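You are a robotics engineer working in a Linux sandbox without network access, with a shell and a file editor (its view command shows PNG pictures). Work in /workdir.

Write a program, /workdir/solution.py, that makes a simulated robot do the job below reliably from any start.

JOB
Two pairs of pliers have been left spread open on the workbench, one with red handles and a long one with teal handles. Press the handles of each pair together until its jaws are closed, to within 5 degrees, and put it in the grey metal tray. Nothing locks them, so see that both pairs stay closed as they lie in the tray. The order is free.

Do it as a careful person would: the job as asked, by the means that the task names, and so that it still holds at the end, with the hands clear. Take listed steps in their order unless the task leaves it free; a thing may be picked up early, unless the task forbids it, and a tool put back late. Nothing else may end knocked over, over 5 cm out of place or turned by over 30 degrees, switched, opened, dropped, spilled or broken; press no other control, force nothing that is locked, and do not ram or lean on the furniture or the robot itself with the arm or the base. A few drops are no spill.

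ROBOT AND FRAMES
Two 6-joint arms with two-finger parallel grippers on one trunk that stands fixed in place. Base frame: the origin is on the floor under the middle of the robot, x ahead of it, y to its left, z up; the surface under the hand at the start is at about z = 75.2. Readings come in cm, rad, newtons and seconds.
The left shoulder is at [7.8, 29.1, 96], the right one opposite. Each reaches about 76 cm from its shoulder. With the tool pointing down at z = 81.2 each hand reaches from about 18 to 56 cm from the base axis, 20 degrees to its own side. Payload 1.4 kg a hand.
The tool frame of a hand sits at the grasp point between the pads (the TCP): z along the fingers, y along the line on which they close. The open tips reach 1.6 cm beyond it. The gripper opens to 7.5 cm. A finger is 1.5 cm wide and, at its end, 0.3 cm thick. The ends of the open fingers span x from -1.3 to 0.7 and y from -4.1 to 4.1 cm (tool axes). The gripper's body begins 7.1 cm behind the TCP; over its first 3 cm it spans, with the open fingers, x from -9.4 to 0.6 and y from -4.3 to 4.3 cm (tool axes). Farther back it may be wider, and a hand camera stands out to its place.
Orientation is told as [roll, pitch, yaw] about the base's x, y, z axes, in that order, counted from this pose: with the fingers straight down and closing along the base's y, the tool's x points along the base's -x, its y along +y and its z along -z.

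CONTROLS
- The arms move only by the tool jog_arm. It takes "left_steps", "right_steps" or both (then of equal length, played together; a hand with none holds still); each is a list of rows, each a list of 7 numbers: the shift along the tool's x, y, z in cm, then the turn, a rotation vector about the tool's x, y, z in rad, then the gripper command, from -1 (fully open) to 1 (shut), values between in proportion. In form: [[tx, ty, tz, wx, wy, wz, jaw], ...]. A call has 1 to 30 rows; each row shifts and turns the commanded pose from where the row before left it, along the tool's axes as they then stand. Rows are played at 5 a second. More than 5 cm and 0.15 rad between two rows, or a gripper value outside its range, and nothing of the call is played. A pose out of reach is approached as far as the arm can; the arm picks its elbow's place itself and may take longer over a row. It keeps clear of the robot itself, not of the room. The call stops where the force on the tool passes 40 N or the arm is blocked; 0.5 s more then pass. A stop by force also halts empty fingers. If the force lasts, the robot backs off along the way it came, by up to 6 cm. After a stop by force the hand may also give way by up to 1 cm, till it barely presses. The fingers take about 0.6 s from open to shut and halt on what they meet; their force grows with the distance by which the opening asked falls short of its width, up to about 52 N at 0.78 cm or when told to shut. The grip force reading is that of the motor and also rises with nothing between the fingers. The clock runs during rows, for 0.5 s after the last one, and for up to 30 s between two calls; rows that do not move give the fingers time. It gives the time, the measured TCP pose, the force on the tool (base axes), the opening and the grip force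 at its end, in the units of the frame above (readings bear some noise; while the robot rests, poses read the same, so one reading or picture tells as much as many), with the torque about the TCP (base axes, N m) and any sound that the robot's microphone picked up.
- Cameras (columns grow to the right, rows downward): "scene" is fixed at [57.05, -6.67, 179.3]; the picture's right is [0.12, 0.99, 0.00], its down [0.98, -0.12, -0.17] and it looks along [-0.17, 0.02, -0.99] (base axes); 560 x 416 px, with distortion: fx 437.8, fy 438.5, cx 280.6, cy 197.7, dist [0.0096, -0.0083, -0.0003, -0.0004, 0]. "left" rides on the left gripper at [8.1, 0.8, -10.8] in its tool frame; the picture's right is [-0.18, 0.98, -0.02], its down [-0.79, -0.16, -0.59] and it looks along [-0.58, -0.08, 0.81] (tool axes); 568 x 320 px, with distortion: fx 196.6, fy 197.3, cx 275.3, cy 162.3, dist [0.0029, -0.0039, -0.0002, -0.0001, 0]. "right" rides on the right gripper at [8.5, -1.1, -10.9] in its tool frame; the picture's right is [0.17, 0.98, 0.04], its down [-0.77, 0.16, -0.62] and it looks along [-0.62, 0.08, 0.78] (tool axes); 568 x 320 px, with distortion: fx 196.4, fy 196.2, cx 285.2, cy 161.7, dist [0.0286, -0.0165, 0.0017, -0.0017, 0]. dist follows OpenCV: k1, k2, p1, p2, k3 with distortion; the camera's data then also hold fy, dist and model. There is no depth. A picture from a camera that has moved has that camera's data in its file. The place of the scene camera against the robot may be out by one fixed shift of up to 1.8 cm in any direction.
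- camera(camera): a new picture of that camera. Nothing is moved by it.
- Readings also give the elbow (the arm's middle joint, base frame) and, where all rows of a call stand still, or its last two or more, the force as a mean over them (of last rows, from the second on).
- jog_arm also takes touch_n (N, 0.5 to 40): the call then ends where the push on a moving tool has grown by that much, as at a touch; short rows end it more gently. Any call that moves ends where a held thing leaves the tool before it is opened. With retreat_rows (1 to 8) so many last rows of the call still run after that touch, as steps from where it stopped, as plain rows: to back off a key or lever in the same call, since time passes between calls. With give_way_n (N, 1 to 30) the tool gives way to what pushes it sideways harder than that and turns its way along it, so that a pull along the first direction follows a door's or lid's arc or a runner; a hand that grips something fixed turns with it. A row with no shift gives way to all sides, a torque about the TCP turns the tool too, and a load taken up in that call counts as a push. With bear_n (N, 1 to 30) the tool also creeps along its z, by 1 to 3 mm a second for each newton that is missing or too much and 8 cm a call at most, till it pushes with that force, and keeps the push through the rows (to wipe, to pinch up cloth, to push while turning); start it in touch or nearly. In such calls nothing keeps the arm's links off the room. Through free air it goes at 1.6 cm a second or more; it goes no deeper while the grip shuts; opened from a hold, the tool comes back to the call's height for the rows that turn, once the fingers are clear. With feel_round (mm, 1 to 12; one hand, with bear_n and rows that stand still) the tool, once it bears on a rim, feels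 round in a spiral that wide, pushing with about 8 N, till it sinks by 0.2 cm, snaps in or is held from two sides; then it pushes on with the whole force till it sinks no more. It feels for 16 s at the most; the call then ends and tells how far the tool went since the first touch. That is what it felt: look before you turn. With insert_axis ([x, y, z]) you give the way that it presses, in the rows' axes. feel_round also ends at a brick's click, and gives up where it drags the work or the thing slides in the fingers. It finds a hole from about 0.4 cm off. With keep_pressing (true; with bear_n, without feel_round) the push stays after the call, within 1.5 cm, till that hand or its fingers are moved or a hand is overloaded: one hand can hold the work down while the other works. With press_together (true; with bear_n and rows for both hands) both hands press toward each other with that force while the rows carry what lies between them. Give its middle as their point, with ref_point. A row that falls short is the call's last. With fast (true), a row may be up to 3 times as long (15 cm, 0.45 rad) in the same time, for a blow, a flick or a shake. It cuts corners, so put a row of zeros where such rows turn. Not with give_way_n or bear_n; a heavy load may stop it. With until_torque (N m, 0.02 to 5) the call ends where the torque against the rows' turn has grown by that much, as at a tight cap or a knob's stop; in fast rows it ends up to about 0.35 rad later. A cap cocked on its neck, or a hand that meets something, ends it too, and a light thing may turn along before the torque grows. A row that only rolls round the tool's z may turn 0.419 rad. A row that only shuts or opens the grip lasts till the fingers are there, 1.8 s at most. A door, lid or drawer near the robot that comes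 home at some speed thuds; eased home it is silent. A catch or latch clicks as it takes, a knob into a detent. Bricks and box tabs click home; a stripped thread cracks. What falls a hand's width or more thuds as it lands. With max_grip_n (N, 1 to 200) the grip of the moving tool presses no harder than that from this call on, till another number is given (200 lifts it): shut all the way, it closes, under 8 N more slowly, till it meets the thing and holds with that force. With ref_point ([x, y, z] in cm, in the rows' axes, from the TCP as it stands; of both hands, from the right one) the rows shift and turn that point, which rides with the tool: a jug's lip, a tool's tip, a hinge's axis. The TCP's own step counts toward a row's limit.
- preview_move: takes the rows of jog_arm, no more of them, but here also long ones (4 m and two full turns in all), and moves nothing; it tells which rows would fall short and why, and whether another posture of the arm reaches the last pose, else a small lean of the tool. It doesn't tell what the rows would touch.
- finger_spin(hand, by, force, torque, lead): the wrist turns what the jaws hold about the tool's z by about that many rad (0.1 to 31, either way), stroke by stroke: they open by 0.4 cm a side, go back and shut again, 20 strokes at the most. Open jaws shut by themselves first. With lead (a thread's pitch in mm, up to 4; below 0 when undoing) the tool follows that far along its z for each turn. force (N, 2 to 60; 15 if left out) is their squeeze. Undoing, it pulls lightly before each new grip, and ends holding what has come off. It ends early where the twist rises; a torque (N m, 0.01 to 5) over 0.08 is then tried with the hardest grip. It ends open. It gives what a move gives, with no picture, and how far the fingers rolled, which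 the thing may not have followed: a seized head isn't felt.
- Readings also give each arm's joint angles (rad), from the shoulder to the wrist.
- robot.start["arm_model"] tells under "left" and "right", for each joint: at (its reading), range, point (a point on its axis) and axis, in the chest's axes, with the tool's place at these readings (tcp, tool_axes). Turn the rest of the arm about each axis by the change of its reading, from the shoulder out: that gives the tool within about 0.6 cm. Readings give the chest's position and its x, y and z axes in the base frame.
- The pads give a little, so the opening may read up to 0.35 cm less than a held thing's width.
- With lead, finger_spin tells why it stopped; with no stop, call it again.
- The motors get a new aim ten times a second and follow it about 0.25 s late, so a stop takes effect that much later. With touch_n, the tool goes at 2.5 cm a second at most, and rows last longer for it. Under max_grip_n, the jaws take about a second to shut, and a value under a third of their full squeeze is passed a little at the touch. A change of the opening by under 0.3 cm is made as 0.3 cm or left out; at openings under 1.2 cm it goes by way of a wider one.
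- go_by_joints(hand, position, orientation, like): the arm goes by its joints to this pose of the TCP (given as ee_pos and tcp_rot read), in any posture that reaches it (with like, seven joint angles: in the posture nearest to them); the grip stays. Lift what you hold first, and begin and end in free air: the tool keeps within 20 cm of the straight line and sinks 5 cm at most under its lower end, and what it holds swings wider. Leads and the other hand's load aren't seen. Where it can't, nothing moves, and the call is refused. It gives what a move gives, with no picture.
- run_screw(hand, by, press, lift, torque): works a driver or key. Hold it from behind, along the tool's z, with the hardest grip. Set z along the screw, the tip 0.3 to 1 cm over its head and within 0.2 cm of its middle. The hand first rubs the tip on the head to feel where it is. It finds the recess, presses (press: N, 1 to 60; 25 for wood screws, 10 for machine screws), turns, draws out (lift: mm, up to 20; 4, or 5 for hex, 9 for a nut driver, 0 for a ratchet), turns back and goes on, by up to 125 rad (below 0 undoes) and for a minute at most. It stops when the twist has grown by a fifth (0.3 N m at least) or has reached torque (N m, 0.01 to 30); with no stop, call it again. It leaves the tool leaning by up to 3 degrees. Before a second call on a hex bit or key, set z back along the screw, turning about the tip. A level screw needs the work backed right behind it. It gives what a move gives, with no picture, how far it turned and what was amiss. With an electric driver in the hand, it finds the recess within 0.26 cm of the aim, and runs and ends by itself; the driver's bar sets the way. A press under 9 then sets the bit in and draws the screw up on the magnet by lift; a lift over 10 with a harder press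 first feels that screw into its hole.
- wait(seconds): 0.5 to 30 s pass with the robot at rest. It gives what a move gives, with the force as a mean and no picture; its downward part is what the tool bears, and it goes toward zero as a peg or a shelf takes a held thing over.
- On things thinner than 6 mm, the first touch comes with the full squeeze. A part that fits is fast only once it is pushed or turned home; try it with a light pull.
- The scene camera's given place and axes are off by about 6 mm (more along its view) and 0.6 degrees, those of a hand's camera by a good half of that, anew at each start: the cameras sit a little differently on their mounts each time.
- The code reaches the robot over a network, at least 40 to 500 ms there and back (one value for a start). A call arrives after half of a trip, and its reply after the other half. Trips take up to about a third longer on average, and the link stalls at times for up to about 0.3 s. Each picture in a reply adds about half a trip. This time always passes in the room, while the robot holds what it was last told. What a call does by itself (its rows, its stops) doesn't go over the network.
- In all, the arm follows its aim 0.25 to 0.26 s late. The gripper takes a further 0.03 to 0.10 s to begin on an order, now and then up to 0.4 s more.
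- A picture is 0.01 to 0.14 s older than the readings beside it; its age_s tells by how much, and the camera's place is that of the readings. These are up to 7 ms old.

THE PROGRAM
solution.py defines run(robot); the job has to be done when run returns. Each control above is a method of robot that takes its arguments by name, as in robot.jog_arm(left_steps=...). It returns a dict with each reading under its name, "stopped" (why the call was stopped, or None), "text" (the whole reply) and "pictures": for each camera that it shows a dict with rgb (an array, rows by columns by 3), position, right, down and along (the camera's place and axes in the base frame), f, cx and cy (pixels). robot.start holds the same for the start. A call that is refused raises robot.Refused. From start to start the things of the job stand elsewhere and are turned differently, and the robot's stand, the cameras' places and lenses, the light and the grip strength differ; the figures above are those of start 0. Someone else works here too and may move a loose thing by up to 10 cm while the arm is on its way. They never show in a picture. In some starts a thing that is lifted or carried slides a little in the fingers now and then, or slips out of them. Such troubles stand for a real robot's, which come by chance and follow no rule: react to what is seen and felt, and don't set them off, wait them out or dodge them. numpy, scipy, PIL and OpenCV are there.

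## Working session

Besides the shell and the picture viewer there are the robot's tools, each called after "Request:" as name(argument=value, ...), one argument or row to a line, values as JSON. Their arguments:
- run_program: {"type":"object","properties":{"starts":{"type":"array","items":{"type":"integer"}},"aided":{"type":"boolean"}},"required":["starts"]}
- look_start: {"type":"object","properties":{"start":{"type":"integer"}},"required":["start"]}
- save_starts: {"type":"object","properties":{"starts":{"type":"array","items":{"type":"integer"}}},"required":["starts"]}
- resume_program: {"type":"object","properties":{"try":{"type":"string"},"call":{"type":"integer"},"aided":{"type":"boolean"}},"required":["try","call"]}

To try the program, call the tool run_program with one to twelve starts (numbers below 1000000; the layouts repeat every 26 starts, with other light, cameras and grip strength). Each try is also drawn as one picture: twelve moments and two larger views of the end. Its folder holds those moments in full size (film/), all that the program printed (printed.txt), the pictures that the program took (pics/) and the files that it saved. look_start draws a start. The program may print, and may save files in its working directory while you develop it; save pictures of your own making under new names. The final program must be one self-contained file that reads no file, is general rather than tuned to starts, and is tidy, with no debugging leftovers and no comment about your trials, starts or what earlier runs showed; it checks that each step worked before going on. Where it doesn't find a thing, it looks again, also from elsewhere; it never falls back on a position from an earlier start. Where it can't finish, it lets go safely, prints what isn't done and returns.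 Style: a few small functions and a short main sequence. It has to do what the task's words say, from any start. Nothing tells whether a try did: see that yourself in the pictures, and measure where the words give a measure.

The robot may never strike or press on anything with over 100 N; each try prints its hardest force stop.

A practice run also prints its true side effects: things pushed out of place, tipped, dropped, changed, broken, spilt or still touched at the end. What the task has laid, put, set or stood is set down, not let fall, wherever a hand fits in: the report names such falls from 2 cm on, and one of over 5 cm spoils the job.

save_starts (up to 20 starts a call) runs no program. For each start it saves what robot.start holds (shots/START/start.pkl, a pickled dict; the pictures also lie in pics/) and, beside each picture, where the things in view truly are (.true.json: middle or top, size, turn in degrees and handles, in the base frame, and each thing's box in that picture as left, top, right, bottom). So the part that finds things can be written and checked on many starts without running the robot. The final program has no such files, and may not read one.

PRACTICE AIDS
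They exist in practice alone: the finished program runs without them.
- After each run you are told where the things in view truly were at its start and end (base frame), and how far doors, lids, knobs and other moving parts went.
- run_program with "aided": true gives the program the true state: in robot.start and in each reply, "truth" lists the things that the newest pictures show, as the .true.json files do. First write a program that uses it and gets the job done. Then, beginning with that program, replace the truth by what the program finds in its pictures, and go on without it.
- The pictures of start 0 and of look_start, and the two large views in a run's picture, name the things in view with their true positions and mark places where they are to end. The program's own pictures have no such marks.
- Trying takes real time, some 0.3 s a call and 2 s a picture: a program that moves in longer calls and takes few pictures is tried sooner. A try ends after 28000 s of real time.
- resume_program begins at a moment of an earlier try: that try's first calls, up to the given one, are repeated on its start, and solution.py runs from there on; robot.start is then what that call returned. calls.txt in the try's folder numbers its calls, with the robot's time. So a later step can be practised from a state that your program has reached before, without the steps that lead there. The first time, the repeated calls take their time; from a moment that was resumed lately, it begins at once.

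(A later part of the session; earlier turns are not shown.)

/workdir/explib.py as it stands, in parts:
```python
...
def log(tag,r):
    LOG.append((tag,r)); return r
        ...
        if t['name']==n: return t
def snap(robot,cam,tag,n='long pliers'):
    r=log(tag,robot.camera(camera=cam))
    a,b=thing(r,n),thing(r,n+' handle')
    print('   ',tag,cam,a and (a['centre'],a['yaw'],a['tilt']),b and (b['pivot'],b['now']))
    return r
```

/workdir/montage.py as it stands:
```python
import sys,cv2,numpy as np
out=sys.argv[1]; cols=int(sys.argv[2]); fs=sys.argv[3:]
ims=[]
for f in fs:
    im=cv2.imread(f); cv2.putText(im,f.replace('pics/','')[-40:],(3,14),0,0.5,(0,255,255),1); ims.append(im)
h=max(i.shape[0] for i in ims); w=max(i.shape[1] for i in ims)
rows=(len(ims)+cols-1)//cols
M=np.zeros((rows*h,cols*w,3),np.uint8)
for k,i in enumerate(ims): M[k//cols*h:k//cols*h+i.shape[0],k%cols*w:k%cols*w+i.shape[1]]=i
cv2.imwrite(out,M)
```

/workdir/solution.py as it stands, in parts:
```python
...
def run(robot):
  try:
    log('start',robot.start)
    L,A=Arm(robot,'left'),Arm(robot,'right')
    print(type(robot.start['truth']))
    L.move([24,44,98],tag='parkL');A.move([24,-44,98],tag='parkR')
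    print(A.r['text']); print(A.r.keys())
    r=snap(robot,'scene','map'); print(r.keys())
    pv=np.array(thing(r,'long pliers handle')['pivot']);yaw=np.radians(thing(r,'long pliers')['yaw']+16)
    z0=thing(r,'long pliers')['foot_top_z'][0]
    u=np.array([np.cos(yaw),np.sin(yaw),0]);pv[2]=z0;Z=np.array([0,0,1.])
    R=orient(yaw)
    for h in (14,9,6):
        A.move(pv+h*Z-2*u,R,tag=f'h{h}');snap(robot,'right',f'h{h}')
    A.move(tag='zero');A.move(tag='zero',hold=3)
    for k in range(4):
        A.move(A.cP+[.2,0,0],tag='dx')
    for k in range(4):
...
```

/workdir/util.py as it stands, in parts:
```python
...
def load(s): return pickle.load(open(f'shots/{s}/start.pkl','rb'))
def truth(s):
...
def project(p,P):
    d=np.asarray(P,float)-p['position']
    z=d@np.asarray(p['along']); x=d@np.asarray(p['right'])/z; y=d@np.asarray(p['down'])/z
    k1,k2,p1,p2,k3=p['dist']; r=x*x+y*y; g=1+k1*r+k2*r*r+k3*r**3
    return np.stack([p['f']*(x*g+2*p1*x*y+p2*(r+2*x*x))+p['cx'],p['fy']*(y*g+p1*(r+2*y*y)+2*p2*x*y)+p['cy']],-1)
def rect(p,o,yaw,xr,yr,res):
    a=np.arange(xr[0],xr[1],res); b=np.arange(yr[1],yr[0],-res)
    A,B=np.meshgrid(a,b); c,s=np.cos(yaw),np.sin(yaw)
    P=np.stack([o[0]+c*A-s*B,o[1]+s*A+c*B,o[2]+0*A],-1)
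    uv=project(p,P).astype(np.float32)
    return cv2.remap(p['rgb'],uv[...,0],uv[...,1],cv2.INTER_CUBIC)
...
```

```bash
cd /workdir; ls runs/003_start0 runs/003_start0/pics; head -60 runs/003_start0/printed.txt;  sed -n 61,80p runs/003_start0/printed.txt
```

```text
runs/003_start0:
calls.txt
film
film.png
log.pkl
pics
printed.txt
solution.py

runs/003_start0/pics:
000_left.json
000_left.png
000_right.json
000_right.png
000_scene.json
000_scene.png
003_scene.json
003_scene.png
005_right.json
005_right.png
007_right.json
007_right.png
010_right.json
010_right.png
024_right.json
024_right.png
025_scene.json
025_scene.png
027_right.json
027_right.png
031_right.json
031_right.png
033_right.json
033_right.png
035_right.json
035_right.png
038_right.json
038_right.png
040_right.json
040_right.png
041_scene.json
041_scene.png
043_right.json
043_right.png
046_right.json
046_right.png
047_scene.json
047_scene.png
049_right.json
049_right.png
051_right.json
051_right.png
053_right.json
053_right.png
056_right.json
056_right.png
057_scene.json
057_scene.png
059_right.json
059_right.png
062_scene.json
062_scene.png
<class 'list'>
parkL 2.2 cmd [24. 44. 98.] err [-0.34 -0.23 -0.07] [0.23 0.57 0.06] F [-2.3, -2.4, -2.0] gap 7.51 0.0 None []
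parkR 4.7 cmd [ 24. -44.  98.] err [-0.42 -0.12 -0.32] [-0.17  0.57 -0.11] F [-3.6, 3.3, -3.1] gap 7.51 0.1 None []
t: 4.7
left_ee_pos: [23.68, 43.72, 97.93]
left_tcp_rot: [-0.005, 0.01, 0.001]
left_contact_force: [-2.4, -1.9, -1.7]
left_moment: [0.01, 0.05, -0.01]
left_finger_gap: 7.51
left_gripper_force: 0.0
left_joint angles: [-0.557, -0.037, 0.0, 1.866, 1.323, 1.571, -0.553]
left_elbow: [6.9, 30.49, 122.39]
right_ee_pos: [23.58, -44.12, 97.68]
right_tcp_rot: [-0.007, 0.006, 0.0]
right_contact_force: [-3.6, 3.3, -3.1]
right_moment: [-0.02, 0.04, -0.06]
right_finger_gap: 7.51
right_gripper_force: 0.1
right_joint angles: [-0.565, -0.04, 0.0, 1.878, 1.304, 1.58, -0.565]
right_elbow: [6.78, -30.5, 122.4]
right joints allow a turn about the tool's z of: [2.793, -1.396]
chest position: [-0.01, 0.01, 96.0]
chest axes: [[1.0, 0.0, 0.0], [0.0, 1.0, 0.0], [0.0, 0.0, 1.0]]
dict_keys(['stopped', 'text', 't', 'left_ee_pos', 'left_tcp_rot', 'left_contact_force', 'left_moment', 'left_finger_gap', 'left_gripper_force', 'left_joint angles', 'left_elbow', 'right_ee_pos', 'right_tcp_rot', 'right_contact_force', 'right_moment', 'right_finger_gap', 'right_gripper_force', 'right_joint angles', 'right_elbow', "right joints allow a turn about the tool's z of", 'chest position', 'chest axes', 'truth', 'pictures'])
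    map scene ([32.9, -12.7, 75.9], 92.0, 0) ([33.0, -5.6, 75.8], 32.0)
dict_keys(['stopped', 'text', 'taken', 'truth', 'pictures'])
h14 7.7 cmd [33.62 -7.5  89.2 ] err [-0.39  0.09  0.23] [0.04 0.25 0.38] F [-5.4, -4.7, 0.2] gap 7.51 0.1 None []
    h14 right ([32.9, -12.7, 75.9], 92.0, 0) ([33.0, -5.6, 75.8], 32.0)
h9 9.1 cmd [33.62 -7.5  84.2 ] err [0.25 0.39 0.42] [ 0.4  -0.29  0.32] F [-0.3, 0.5, 2.4] gap 7.51 0.1 None []
    h9 right ([32.9, -12.7, 75.9], 92.0, 0) ([33.0, -5.6, 75.8], 32.0)
h6 10.2 cmd [33.62 -7.5  81.2 ] err [0.21 0.36 0.35] [ 0.36 -0.18  0.21] F [0.0, 0.1, 1.9] gap 7.51 0.1 None []
    h6 right ([32.9, -12.7, 75.9], 92.0, 0) ([33.0, -5.6, 75.8], 32.0)
zero 11.4 cmd [33.62 -7.5  81.2 ] err [0.21 0.36 0.35] [ 0.36 -0.18  0.21] F [-0.2, -0.5, 1.6] gap 7.51 0.1 None []
zero 13.0 cmd [33.62 -7.5  81.2 ] err [0.21 0.36 0.35] [ 0.36 -0.18  0.21] F [1.3, 0.7, 0.8] gap 7.51 0.0 None []
dx 13.9 cmd [33.82 -7.5  81.2 ] err [0.01 0.32 0.3 ] [ 0.22 -0.11  0.27] F [-2.2, -0.2, 2.0] gap 7.51 0.1 None []
dx 14.8 cmd [34.02 -7.5  81.2 ] err [-0.15  0.11  0.12] [0.22 0.07 0.27] F [-3.9, -2.6, -0.2] gap 7.51 0.1 None []
dx 15.7 cmd [34.22 -7.5  81.2 ] err [-0.23  0.15  0.08] [0.22 0.07 0.27] F [-2.9, -0.7, 1.0] gap 7.51 0.0 None []
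dx 16.6 cmd [34.42 -7.5  81.2 ] err [-0.09  0.22  0.08] [ 0.25 -0.04  0.21] F [-5.2, -1.8, 0.8] gap 7.51 0.0 None []
-dx 17.5 cmd [34.22 -7.5  81.2 ] err [0.12 0.22 0.09] [ 0.25 -0.04  0.21] F [0.5, 2.1, 0.7] gap 7.51 0.0 None []
-dx 18.4 cmd [34.02 -7.5  81.2 ] err [0.24 0.26 0.1 ] [ 0.25 -0.04  0.27] F [1.5, 0.1, 0.0] gap 7.51 0.1 None []
-dx 19.3 cmd [33.82 -7.5  81.2 ] err [ 0.1   0.09 -0.14] [-0.02  0.42  0.38] F [2.6, 1.4, -1.1] gap 7.51 0.0 None []
-dx 20.2 cmd [33.62 -7.5  81.2 ] err [ 0.08  0.02 -0.3 ] [-0.21  0.65  0.44] F [1.8, 1.1, -1.8] gap 7.51 0.1 None []
h4 21.1 cmd [33.  -5.6 79.2] err [ 0.32 -0.06  0.39] [ 0.36 -0.18  0.38] F [-1.4, -1.1, 2.5] gap 7.51 0.2 None []
    h4 right ([32.9, -12.7, 75.9], 92.0, 0) ([33.0, -5.6, 75.8], 32.0)
    h4 scene ([32.9, -12.7, 75.9], 92.0, 0) ([33.0, -5.6, 75.8], 32.0)
touch 25.3 cmd [33.  -5.6 75.7] err [0.33 0.16 1.04] [ 0.4  -0.29  0.32] F [2.8, 1.5, 0.8] gap 7.51 0.0 stopped in row 15 (right hand): the force on the tool changed by as much as was asked; the commanded pose now lies on the row's line, as far along as the tool got []
t: 25.3
left_ee_pos: [23.65, 43.72, 97.94]
left_tcp_rot: [-0.005, 0.01, 0.001]
left_contact_force: [-0.3, -0.1, 1.5]
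left_moment: [-0.04, -0.04, 0.0]
left_finger_gap: 7.51
left_gripper_force: 0.1
left_joint angles: [-0.555, -0.037, 0.0, 1.866, 1.325, 1.573, -0.553]
left_elbow: [6.9, 30.49, 122.39]
right_ee_pos: [33.33, -5.44, 76.74]
right_tcp_rot: [0.007, 0.005, -1.251]
right_contact_force: [2.8, 1.5, 0.8]
right_moment: [-0.03, 0.09, -0.01]
right_finger_gap: 7.51
right_gripper_force: 0.0
right_joint angles: [0.616, 0.585, 0.0, 1.979, 0.569, 1.567, 1.868]
right_elbow: [19.5, -20.41, 118.02]
right joints allow a turn about the tool's z of: [0.175, -4.014]
chest position: [-0.01, 0.01, 96.0]
chest axes: [[1.0, 0.0, 0.0], [0.0, 1.0, 0.0], [0.0, 0.0, 1.0]]
stopped in row 15 (right hand): the force on the tool changed by as much as was asked; the commanded pose now lies on the row's line, as far along as the tool got
    touch right ([32.9, -12.7, 75.9], 92.0, 0) ([33.0, -5.6, 75.8], 32.0)
zero 26.5 cmd [33.33 -5.44 76.74] err [-0.02  0.01  0.  ] [ 0.4  -0.29  0.21] F [1.7, 0.4, 0.3] gap 7.51 0.1 None []
up 27.5 cmd [33.33 -5.44 77.04] err [-0.2  -0.11 -0.3 ] [0.11 0.04 0.21] F [2.4, 1.2, -1.0] gap 7.51 0.0 None []
    up right ([32.9, -12.7, 75.9], 92.0, 0) ([33.0, -5.6, 75.8], 32.0)
up 28.7 cmd [33.33 -5.44 77.34] err [-0.31 -0.19 -0.43] [-0.09  0.27  0.21] F [2.5, 0.9, -3.3] gap 7.51 0.1 None []
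    up right ([32.9, -12.7, 75.9], 92.0, 0) ([33.0, -5.6, 75.8], 32.0)
slide 30.9 cmd [34.41 -8.77 77.04] err [-0.62  0.45 -0.33] [0.97 0.92 0.21] F [2.4, 2.9, -0.2] gap 7.51 0.0 None []
    slide right ([32.9, -12.7, 75.9], 92.0, 0) ([33.0, -5.6, 75.8], 32.0)
squeeze 35.6 cmd [34.41 -8.77 77.04] err [-0.53 -0.   -0.38] [0.31 0.7  0.21] F [-0.4, 1.2, 0.3] gap 3.86 10.0 None []
    squeeze right ([34.6, -12.0, 75.9], 106.0, 0) ([33.0, -5.1, 75.8], -0.0)
squeeze 37.4 cmd [34.41 -8.77 77.04] err [-0.53 -0.   -0.38] [0.31 0.7  0.21] F [0.4, 0.3, 0.4] gap 3.81 49.9 None []
    squeeze right ([34.6, -12.0, 75.9], 106.0, 0) ([33.0, -5.1, 75.8], -0.0)
    squeeze scene ([34.6, -12.0, 75.9], 106.0, 0) ([33.0, -5.1, 75.8], -0.0)
```

View /workdir/runs/003_start0/film.png

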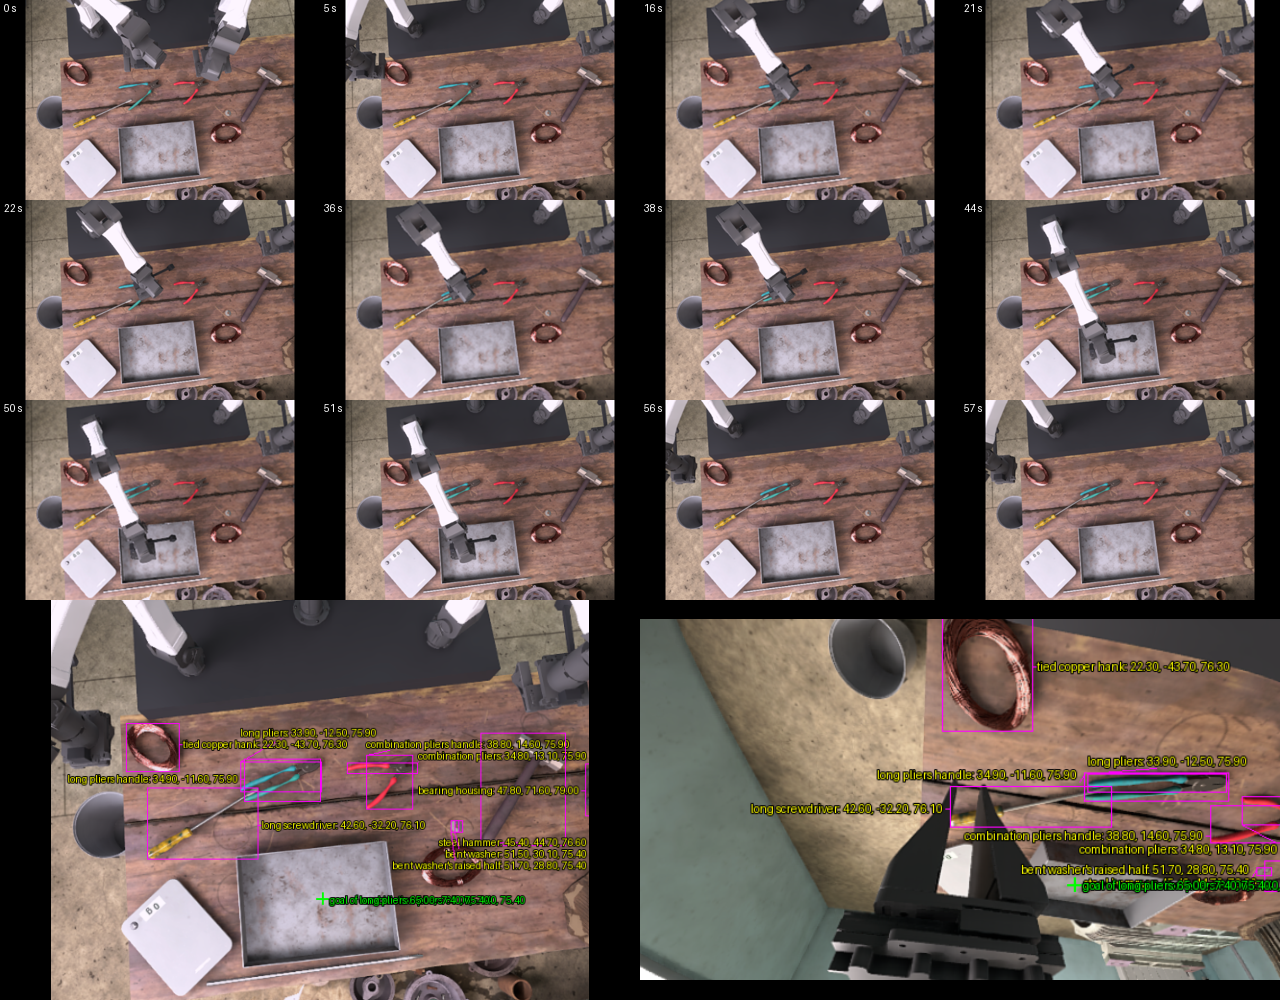

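```bash
cd /workdir; python3 montage.py m1.png 3 $(for i in 005 010 024 027 035 040 043 046 059; do echo runs/003_start0/pics/${i}_right.png; done); ls runs/003_start0/film
```

```text
00_0s.png
01_5s.png
02_16s.png
03_21s.png
04_22s.png
05_36s.png
06_38s.png
07_44s.png
08_50s.png
09_51s.png
10_56s.png
11_57s.png
```

View /workdir/m1.png

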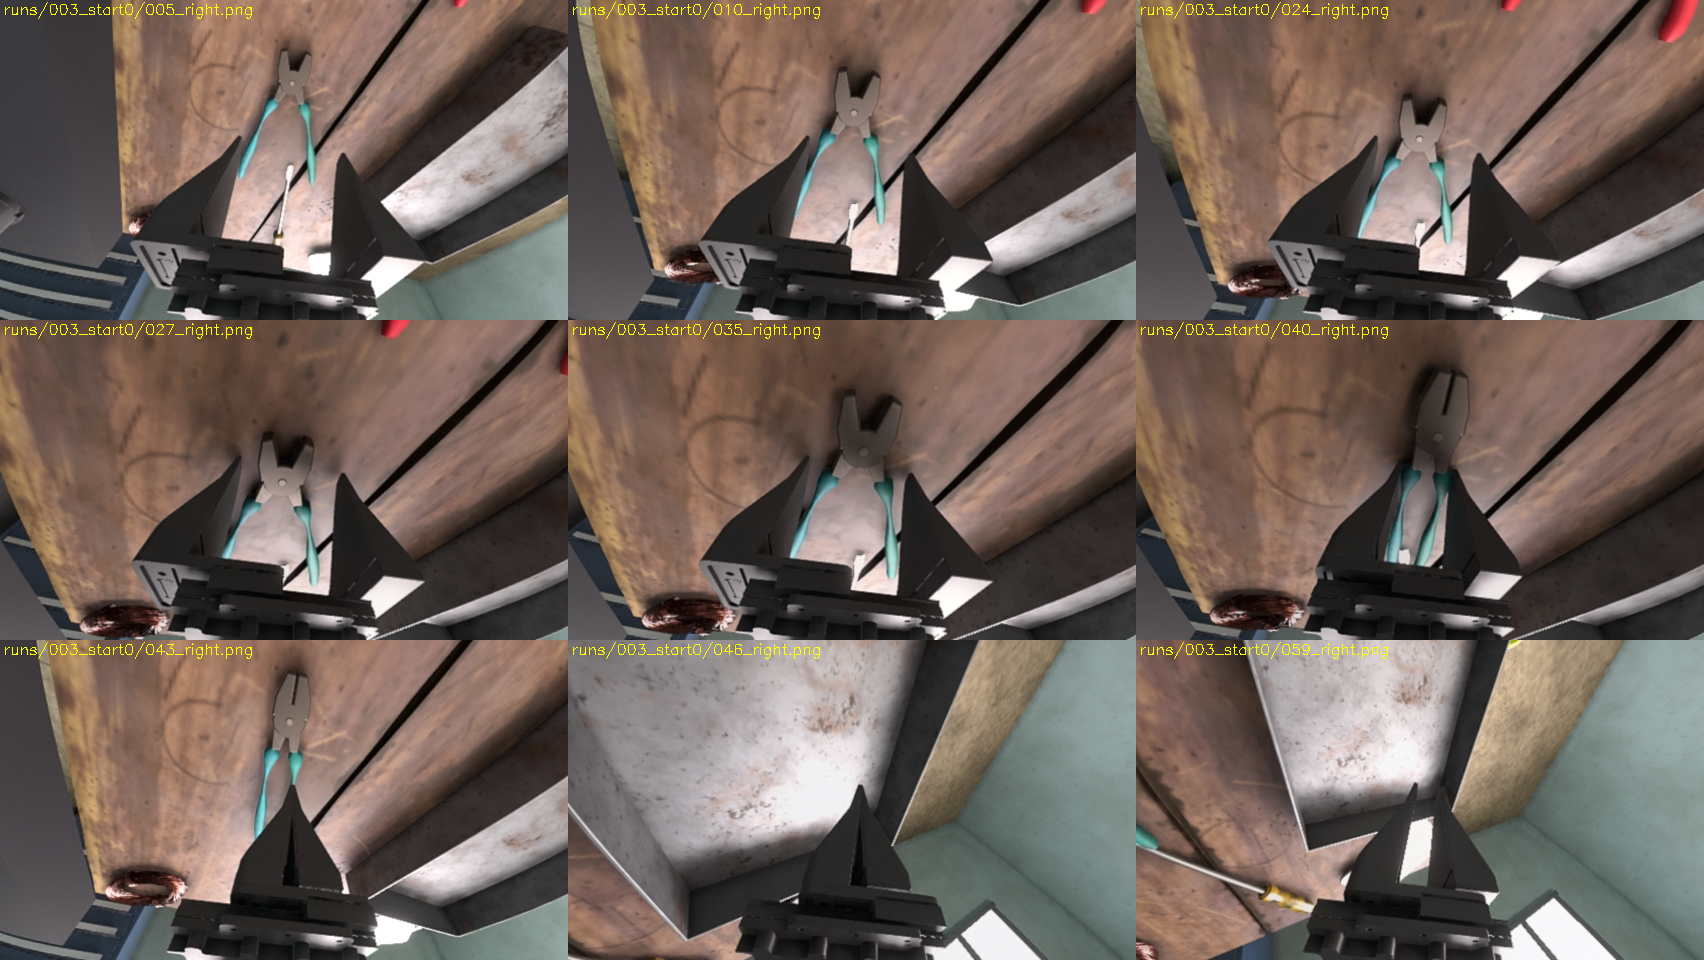

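```bash
cd /workdir; cat > reg.py <<'E'
from util import *
from scipy.optimize import least_squares
from scipy.spatial.transform import Rotation as Rot
import time
np.set_printoptions(precision=2,suppress=True,linewidth=200)
def topview(p,c,half,res,z):
    g=np.arange(-half,half,res)
    P=np.stack(np.broadcast_arrays(c[0]+g[:,None],c[1]+g[None,:],z),-1)
    uv=project(p,P).astype(np.float32)
    d=P-p['position']; ok=(d@p['along']>.45*np.linalg.norm(d,axis=-1))&(uv>1).all(-1)&(uv<np.array(p['rgb'].shape[1::-1])-2).all(-1)
    return cv2.remap(p['rgb'],uv[...,0],uv[...,1],cv2.INTER_LINEAR,borderMode=cv2.BORDER_REPLICATE),P,ok
def grain(im):
    g=np.log(im.astype(np.float32).mean(2)+25)
    b=cv2.GaussianBlur(g,(0,0),1.2)-cv2.GaussianBlur(g,(0,0),4)
    return b/np.sqrt(cv2.GaussianBlur(b*b,(0,0),5)+.01**2)
def moved(p,x):
    R=Rot.from_rotvec(x[3:]).as_matrix(); q=dict(p,position=p['position']+x[:3])
    for k in('right','down','along'): q[k]=R@p[k]
    return q
def register(p,ref,z,dbg=None):
    x=np.zeros(6);res=.15;H=16
    for it,S in enumerate((36,10,4)):
        q=moved(p,x)
        c=q['position'][:2]+q['along'][:2]*10
        a,P,oka=topview(q,c,27,res,z); b,_,okb=topview(ref,c,27,res,z)
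        ga,gb=grain(a),grain(b); uv=[];X=[];ij=[]
        for i in range(H+S,len(a)-H-S,12):
            for j in range(H+S,len(a)-H-S,12):
                sl=np.s_[i-H:i+H+1,j-H:j+H+1]
                if not(oka[sl].all() and okb[sl].all()): continue
                m=cv2.matchTemplate(gb[i-H-S:i+H+S+1,j-H-S:j+H+S+1],ga[sl],cv2.TM_CCOEFF_NORMED)
                u,v=np.unravel_index(m.argmax(),m.shape)
                if m[u,v]<.5 or min(u,v)==0 or max(u,v)==2*S: continue
                du=.5*(m[u-1,v]-m[u+1,v])/(m[u-1,v]+m[u+1,v]-2*m[u,v]);dv=.5*(m[u,v-1]-m[u,v+1])/(m[u,v-1]+m[u,v+1]-2*m[u,v])
                uv.append(project(q,P[i,j]));X.append(P[i,j]+[(u+du-S)*res,(v+dv-S)*res,0]);ij.append((i,j))
        uv=np.array(uv);X=np.array(X)
        f=lambda x:np.r_[(project(moved(p,x),X)-uv).ravel()]
        for sc in ((10,4,2) if it==0 else (2,1)):
            x=least_squares(f,x,loss='cauchy',f_scale=sc,x_scale=[1,1,1,.05,.05,.05]).x
        e=np.linalg.norm(f(x).reshape(-1,2),axis=1)
    if dbg is not None:
        a=a.copy()
        for (i,j),k in zip(ij,e): cv2.circle(a,(j,i),2,(0,255,0) if k<2 else (255,0,0),-1)
        dbg.append(np.hstack([a,b,*[cv2.cvtColor(np.uint8(np.clip(g*60+128,0,255)),cv2.COLOR_GRAY2RGB) for g in(ga,gb)]]))
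    return x,(e<2).sum(),len(e),np.median(e)
if __name__=='__main__':
    import sys
    LOG=pickle.load(open(sys.argv[1]+'/log.pkl','rb'))
    ref=[r for t,r in LOG if t=='map'][0]['pictures']['scene'];dbg=[];z=float(sys.argv[2])
    for t,r in LOG:
        if 't' in r:last=r
        for h in('left','right'):
            if h in r.get('pictures',{}):
                p=r['pictures'][h];t0=time.time()
                try: x,n,N,e=register(p,ref,z,dbg)
                except Exception as E: print(t,E);continue
                R=Rot.from_rotvec(x[3:]).as_matrix();T=np.array(last[h+'_ee_pos']);Tt=p['position']+x[:3]+R@(T-p['position'])
                print(t,h,'tcp',Tt,'off',Tt-T,'rot',np.degrees(x[3:]),n,N,round(e,2),round(time.time()-t0,2))
    cv2.imwrite('a.png',np.vstack([dbg[k] for k in (0,2,5,10)])[...,::-1])
E
python3 reg.py runs/003_start0 75.2
```

```text
start left tcp [ 30.63  13.93 101.48] off [ 1.11 -1.63 -0.09] rot [ 3.04 -0.14 -0.  ] 369 375 0.33 0.42
start right tcp [ 26.27 -10.5  101.59] off [ 0.7  -0.91 -0.2 ] rot [ 0.73 -2.68 -2.71] 262 266 0.28 0.34
h14 right tcp [33.94 -8.6  89.45] off [ 0.71 -1.19  0.02] rot [ 0.3  -2.59 -2.36] 208 236 0.5 0.36
h9 right tcp [34.64 -8.26 84.69] off [ 0.77 -1.15  0.07] rot [ 0.41 -2.3  -2.29] 177 204 0.43 0.36
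h6 right tcp [34.62 -8.29 81.64] off [ 0.79 -1.15  0.09] rot [ 0.46 -2.24 -2.24] 154 169 0.37 0.35
h4 right tcp [34.22 -6.93 79.68] off [ 0.9  -1.27  0.09] rot [ 0.6  -2.12 -2.49] 133 135 0.33 0.35
touch right tcp [34.19 -6.67 76.85] off [ 0.86 -1.23  0.11] rot [ 0.58 -2.1  -2.41] 99 106 0.35 0.33
up right tcp [34.01 -6.78 76.83] off [ 0.88 -1.23  0.09] rot [ 0.51 -2.17 -2.42] 101 108 0.38 0.33
up right tcp [33.9  -6.89 76.99] off [ 0.88 -1.26  0.08] rot [ 0.49 -2.17 -2.43] 100 106 0.37 0.33
slide right tcp [34.57 -9.39 76.79] off [ 0.78 -1.07  0.08] rot [ 0.57 -1.94 -2.22] 102 110 0.37 0.34
squeeze right tcp [34.68 -9.9  76.75] off [ 0.8  -1.13  0.09] rot [ 0.38 -2.18 -2.19] 131 135 0.34 0.33
squeeze right tcp [34.67 -9.9  76.75] off [ 0.79 -1.13  0.09] rot [ 0.37 -2.2  -2.18] 132 135 0.33 0.34
lift right tcp [ 34.57 -10.23  83.17] off [ 0.77 -1.15  0.05] rot [ 0.33 -2.25 -2.23] 191 195 0.3 0.36
carry right tcp [ 67.38 -10.7   83.57] off [ 0.49 -1.11  0.13] rot [ 1.45 -1.68 -2.03] 106 109 0.24 0.3
lower right tcp [ 67.44 -10.72  82.18] off [ 0.49 -1.11  0.19] rot [ 1.47 -1.84 -1.92] 104 105 0.25 0.29
set right tcp [ 67.27 -10.76  81.76] off [ 0.49 -1.18  0.13] rot [ 1.33 -1.69 -2.14] 94 97 0.23 0.29
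open right tcp [ 67.29 -10.76  81.76] off [ 0.52 -1.21  0.13] rot [ 1.36 -1.59 -2.19] 92 95 0.23 0.28
open right tcp [ 67.27 -10.76  81.76] off [ 0.5  -1.19  0.13] rot [ 1.36 -1.61 -2.19] 84 87 0.19 0.28
away right tcp [ 62.19 -11.18  91.94] off [ 0.8  -1.33  0.18] rot [ 1.16 -1.18 -2.31] 220 225 0.37 0.32
```

View /workdir/a.png

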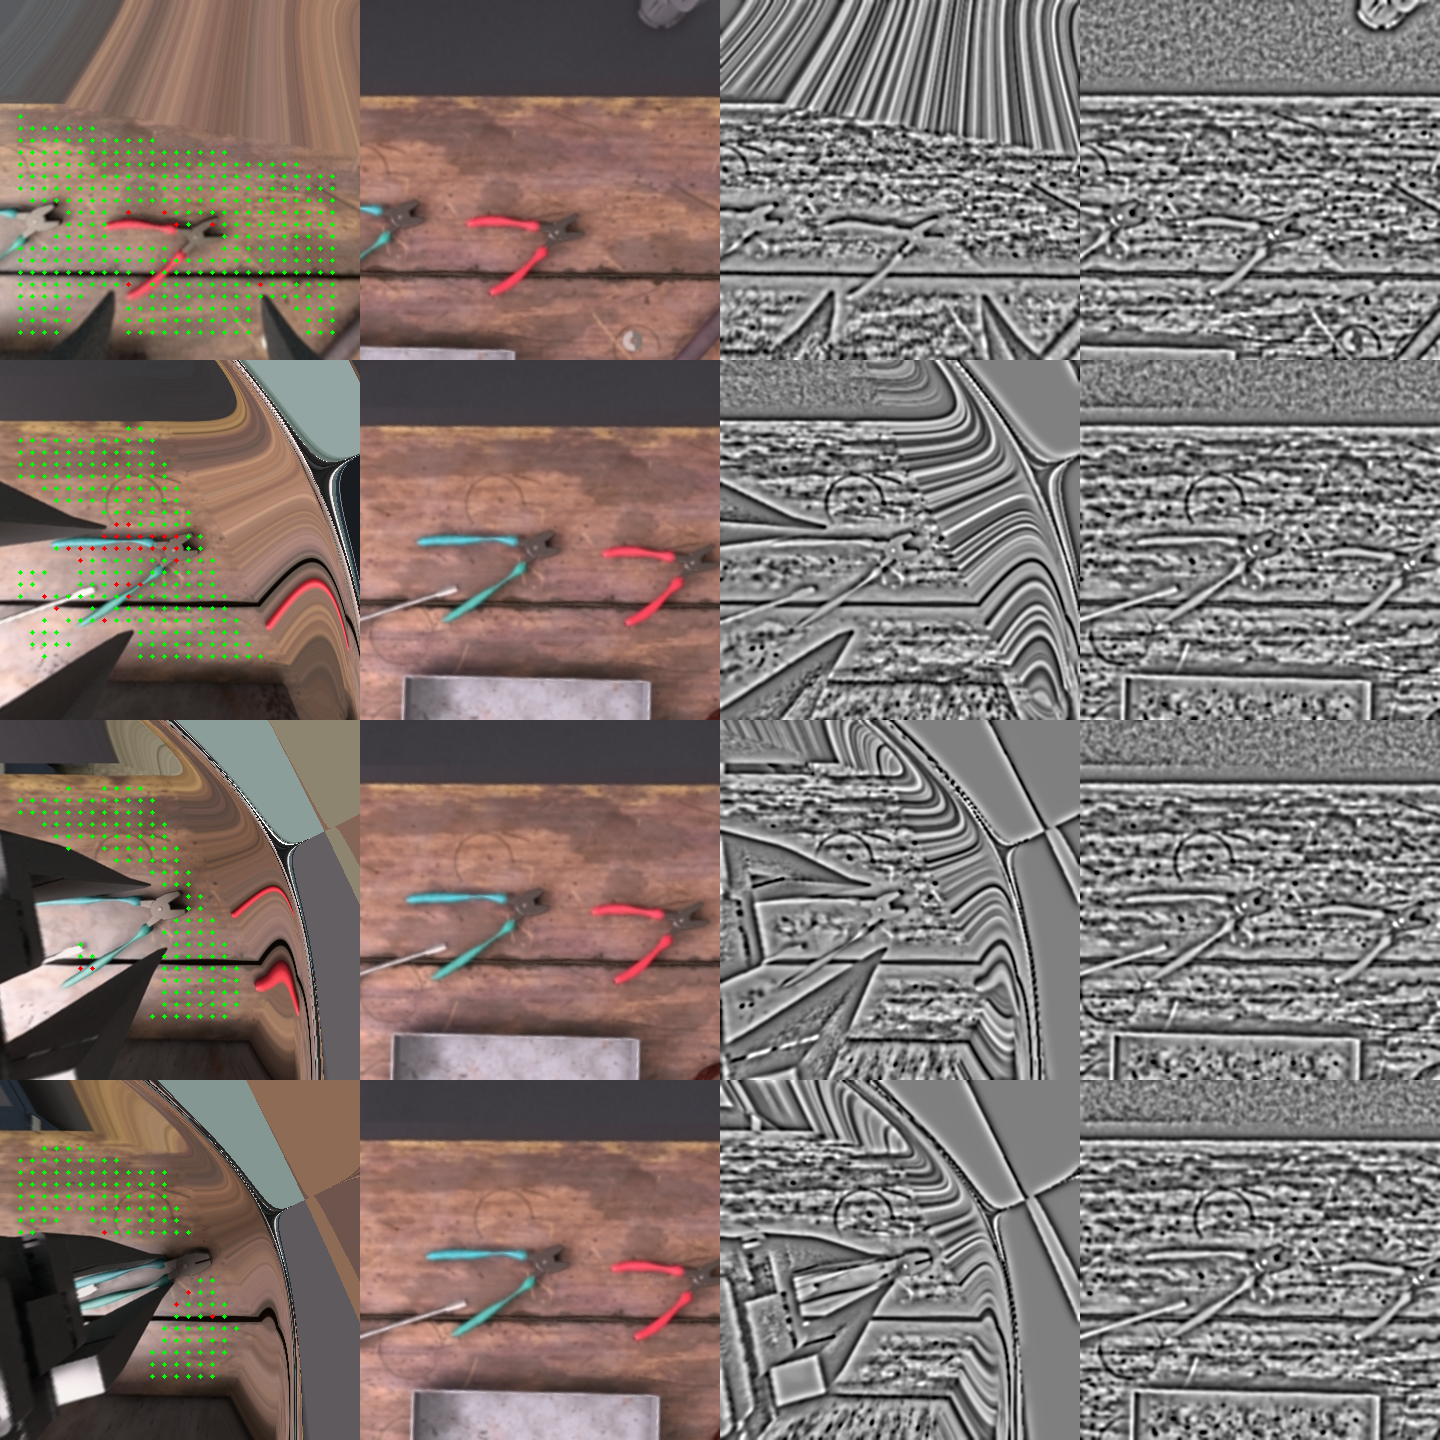

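```bash
cd /workdir; python3 - <<'E'
from reg import *
ims=[]
for s in range(26):
    t=truth(s); d=load(s)
    if t is None: continue
    o=np.array(t['long pliers handle']['pivot']); yaw=np.radians(t['long pliers']['yaw']+16)
    if 'long screwdriver' in t:
        sd=t['long screwdriver'];a=np.radians(sd['yaw']);tip=np.array(sd['centre'][:2])+14.95*np.array([np.cos(a),np.sin(a)])
        R=np.array([[np.cos(yaw),np.sin(yaw)],[-np.sin(yaw),np.cos(yaw)]])
        print(s,'tip',R@(tip-o[:2]),'rel yaw',sd['yaw']-np.degrees(yaw),t['long pliers']['tilt'],sd['tilt'],end=' ')
    p=d['pictures']['right'];z=t['long pliers']['foot_top_z'][0]
    for h in ('left','right'):
        try:
            x,n,N,e=register(d['pictures'][h],d['pictures']['scene'],z);print(x[:3],np.degrees(x[3:]),n,N,end=' ')
        except Exception as E: print('fail',end=' ')
    print()
    im=rect(moved(p,x),o,yaw,(-28,8),(-12,12),0.1).copy();cv2.putText(im,str(s),(3,20),0,.7,(255,255,0),2);ims.append(im)
ims+= [ims[0]*0]*2
cv2.imwrite('a.png',np.vstack([np.hstack(ims[i:i+4]) for i in range(0,24,4)])[...,::-1])
E
```

```text
0 tip [-13.37  -2.05] rel yaw 0.0 0 2 [ 1.1  -2.28 -0.05] [ 3.16 -0.1   0.04] 287 294 [ 0.14 -0.57 -0.62] [ 0.65 -2.7  -2.73] 235 243 
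1 tip [-15.18  -7.72] rel yaw -24.0 0 2 [0.56 0.16 0.88] [ 2.84  2.51 -1.57] 322 327 [-1.06  0.16  0.32] [-1.22 -2.02 -2.28] 214 215 
2 tip [-14.52  -9.72] rel yaw -29.000000000000014 0 2 [-0.53 -1.1  -0.12] [ 0.19 -2.54  0.56] 217 221 [ 0.52 -1.87  0.28] [-2.14  3.48  2.92] 314 319 
3 tip [-17.54  -7.2 ] rel yaw -24.0 0 2 [ 0.59 -1.66  0.39] [-0.43  0.19  3.26] 205 211 [-0.2  -0.67 -0.53] [ 0.86 -2.43  2.37] 258 269 
fail [-0.03  2.3  -0.05] [-1.15 -0.1  -2.63] 282 285 
8 tip [-15.58 -11.01] rel yaw -12.0 0 2 [-0.91  1.16 -0.19] [-2.1  0.  -2.8] 207 216 [-1.44 -0.07  0.23] [ 0.38 -1.12  1.97] 254 271 
9 tip [-14.01  -2.23] rel yaw -16.0 0 2 [-1.11 -0.64 -0.12] [-1.06 -0.91 -0.04] 236 244 [-1.13 -0.44  0.82] [-0.66  1.67 -1.27] 214 231 
10 tip [-17.11  -3.88] rel yaw -24.000000000000014 0 2 fail [-2.16 -0.63 -0.3 ] [ 0.58 -2.12  0.52] 161 179 
11 tip [-15.13  -1.92] rel yaw -13.0 0 2 [1.66 0.12 1.  ] [0.62 4.09 2.73] 226 234 [ 0.69 -0.4   0.76] [-2.8   1.53  2.  ] 261 263 
12 tip [-13.76  -4.03] rel yaw 6.0 0 2 [0.66 0.19 0.8 ] [-0.27  1.17 -1.61] 229 231 [ 0.97 -0.58  0.94] [-2.38  2.95  0.19] 218 222 
14 tip [-6.95 -6.8 ] rel yaw 0.0 0 2 [ 0.84 -0.56 -0.63] [-1.37 -4.25  2.81] 85 85 [ 1.7  -0.6  -0.42] [-1.39 -0.67  5.41] 177 189 
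15 tip [-14.04  -1.26] rel yaw 4.0 0 2 [-1.41 -0.62 -0.16] [-1.56 -0.73  1.87] 262 266 [-0.27 -0.24  0.25] [-1.27  1.73  1.87] 216 224 
16 tip [-13.97  -0.49] rel yaw 11.0 0 2 [-0.35  1.15  0.45] [ 1.65  0.8  -0.45] 189 194 [-0.9   0.93  0.16] [ 1.18 -0.35 -3.01] 201 209 
17 tip [-13.91  -0.89] rel yaw -21.000000000000014 0 2 [-0.22 -1.07  0.41] [ 3.41 -0.68  0.46] 79 79 [ 1.01 -1.14 -0.6 ] [-0.75 -3.28 -0.62] 175 178 
18 tip [-12.63  -4.17] rel yaw -14.0 0 2 [ 1.09 -0.36 -0.01] [ 2.03  0.76 -3.58] 156 162 [ 0.03 -0.19 -0.04] [ 1.36 -2.55 -2.45] 147 152 
[-0.83 -0.84  0.04] [ 1.83 -3.08 -3.46] 75 76 [-1.3  -1.13  0.04] [-0.99 -4.88 -0.05] 228 235 
[ 0.99 -0.25  0.23] [0.87 2.7  0.65] 199 212 [-0.04  0.05  0.22] [ 1.27 -1.43 -0.29] 239 254 
21 tip [ -8.77 -12.17] rel yaw -18.0 0 2 [-0.48  1.96 -1.33] [ 0.53 -3.37  0.54] 140 175 [ 0.46  1.93 -0.76] [ 0.26 -0.46  3.32] 106 114 
22 tip [-9.71 -3.03] rel yaw -11.0 0 2 [ 1.14 -1.61 -0.44] [ 0.99 -1.6   1.8 ] 228 235 [ 0.72 -0.39  1.17] [ 0.83  0.26 -3.67] 195 199 
23 tip [-17.35  -3.86] rel yaw -19.0 0 2 [ 0.23 -0.05 -0.08] [-1.55 -2.04  3.9 ] 249 253 [ 1.16 -0.09 -0.32] [-1.12 -0.45  2.71] 149 166 
24 tip [-19.77  -6.53] rel yaw -29.000000000000014 0 2 [-0.02 -1.17 -0.68] [ 0.04 -1.58 -0.93] 251 257 [-0.35 -0.87  0.29] [-0.68  0.12  0.51] 237 248 
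25 tip [ -6.81 -10.45] rel yaw -17.0 0 2 [-1.46 -0.77 -0.86] [-3.85 -2.35 -0.28] 309 313 [-0.99 -0.16 -0.42] [-1.54 -3.29 -0.1 ] 234 244 
```

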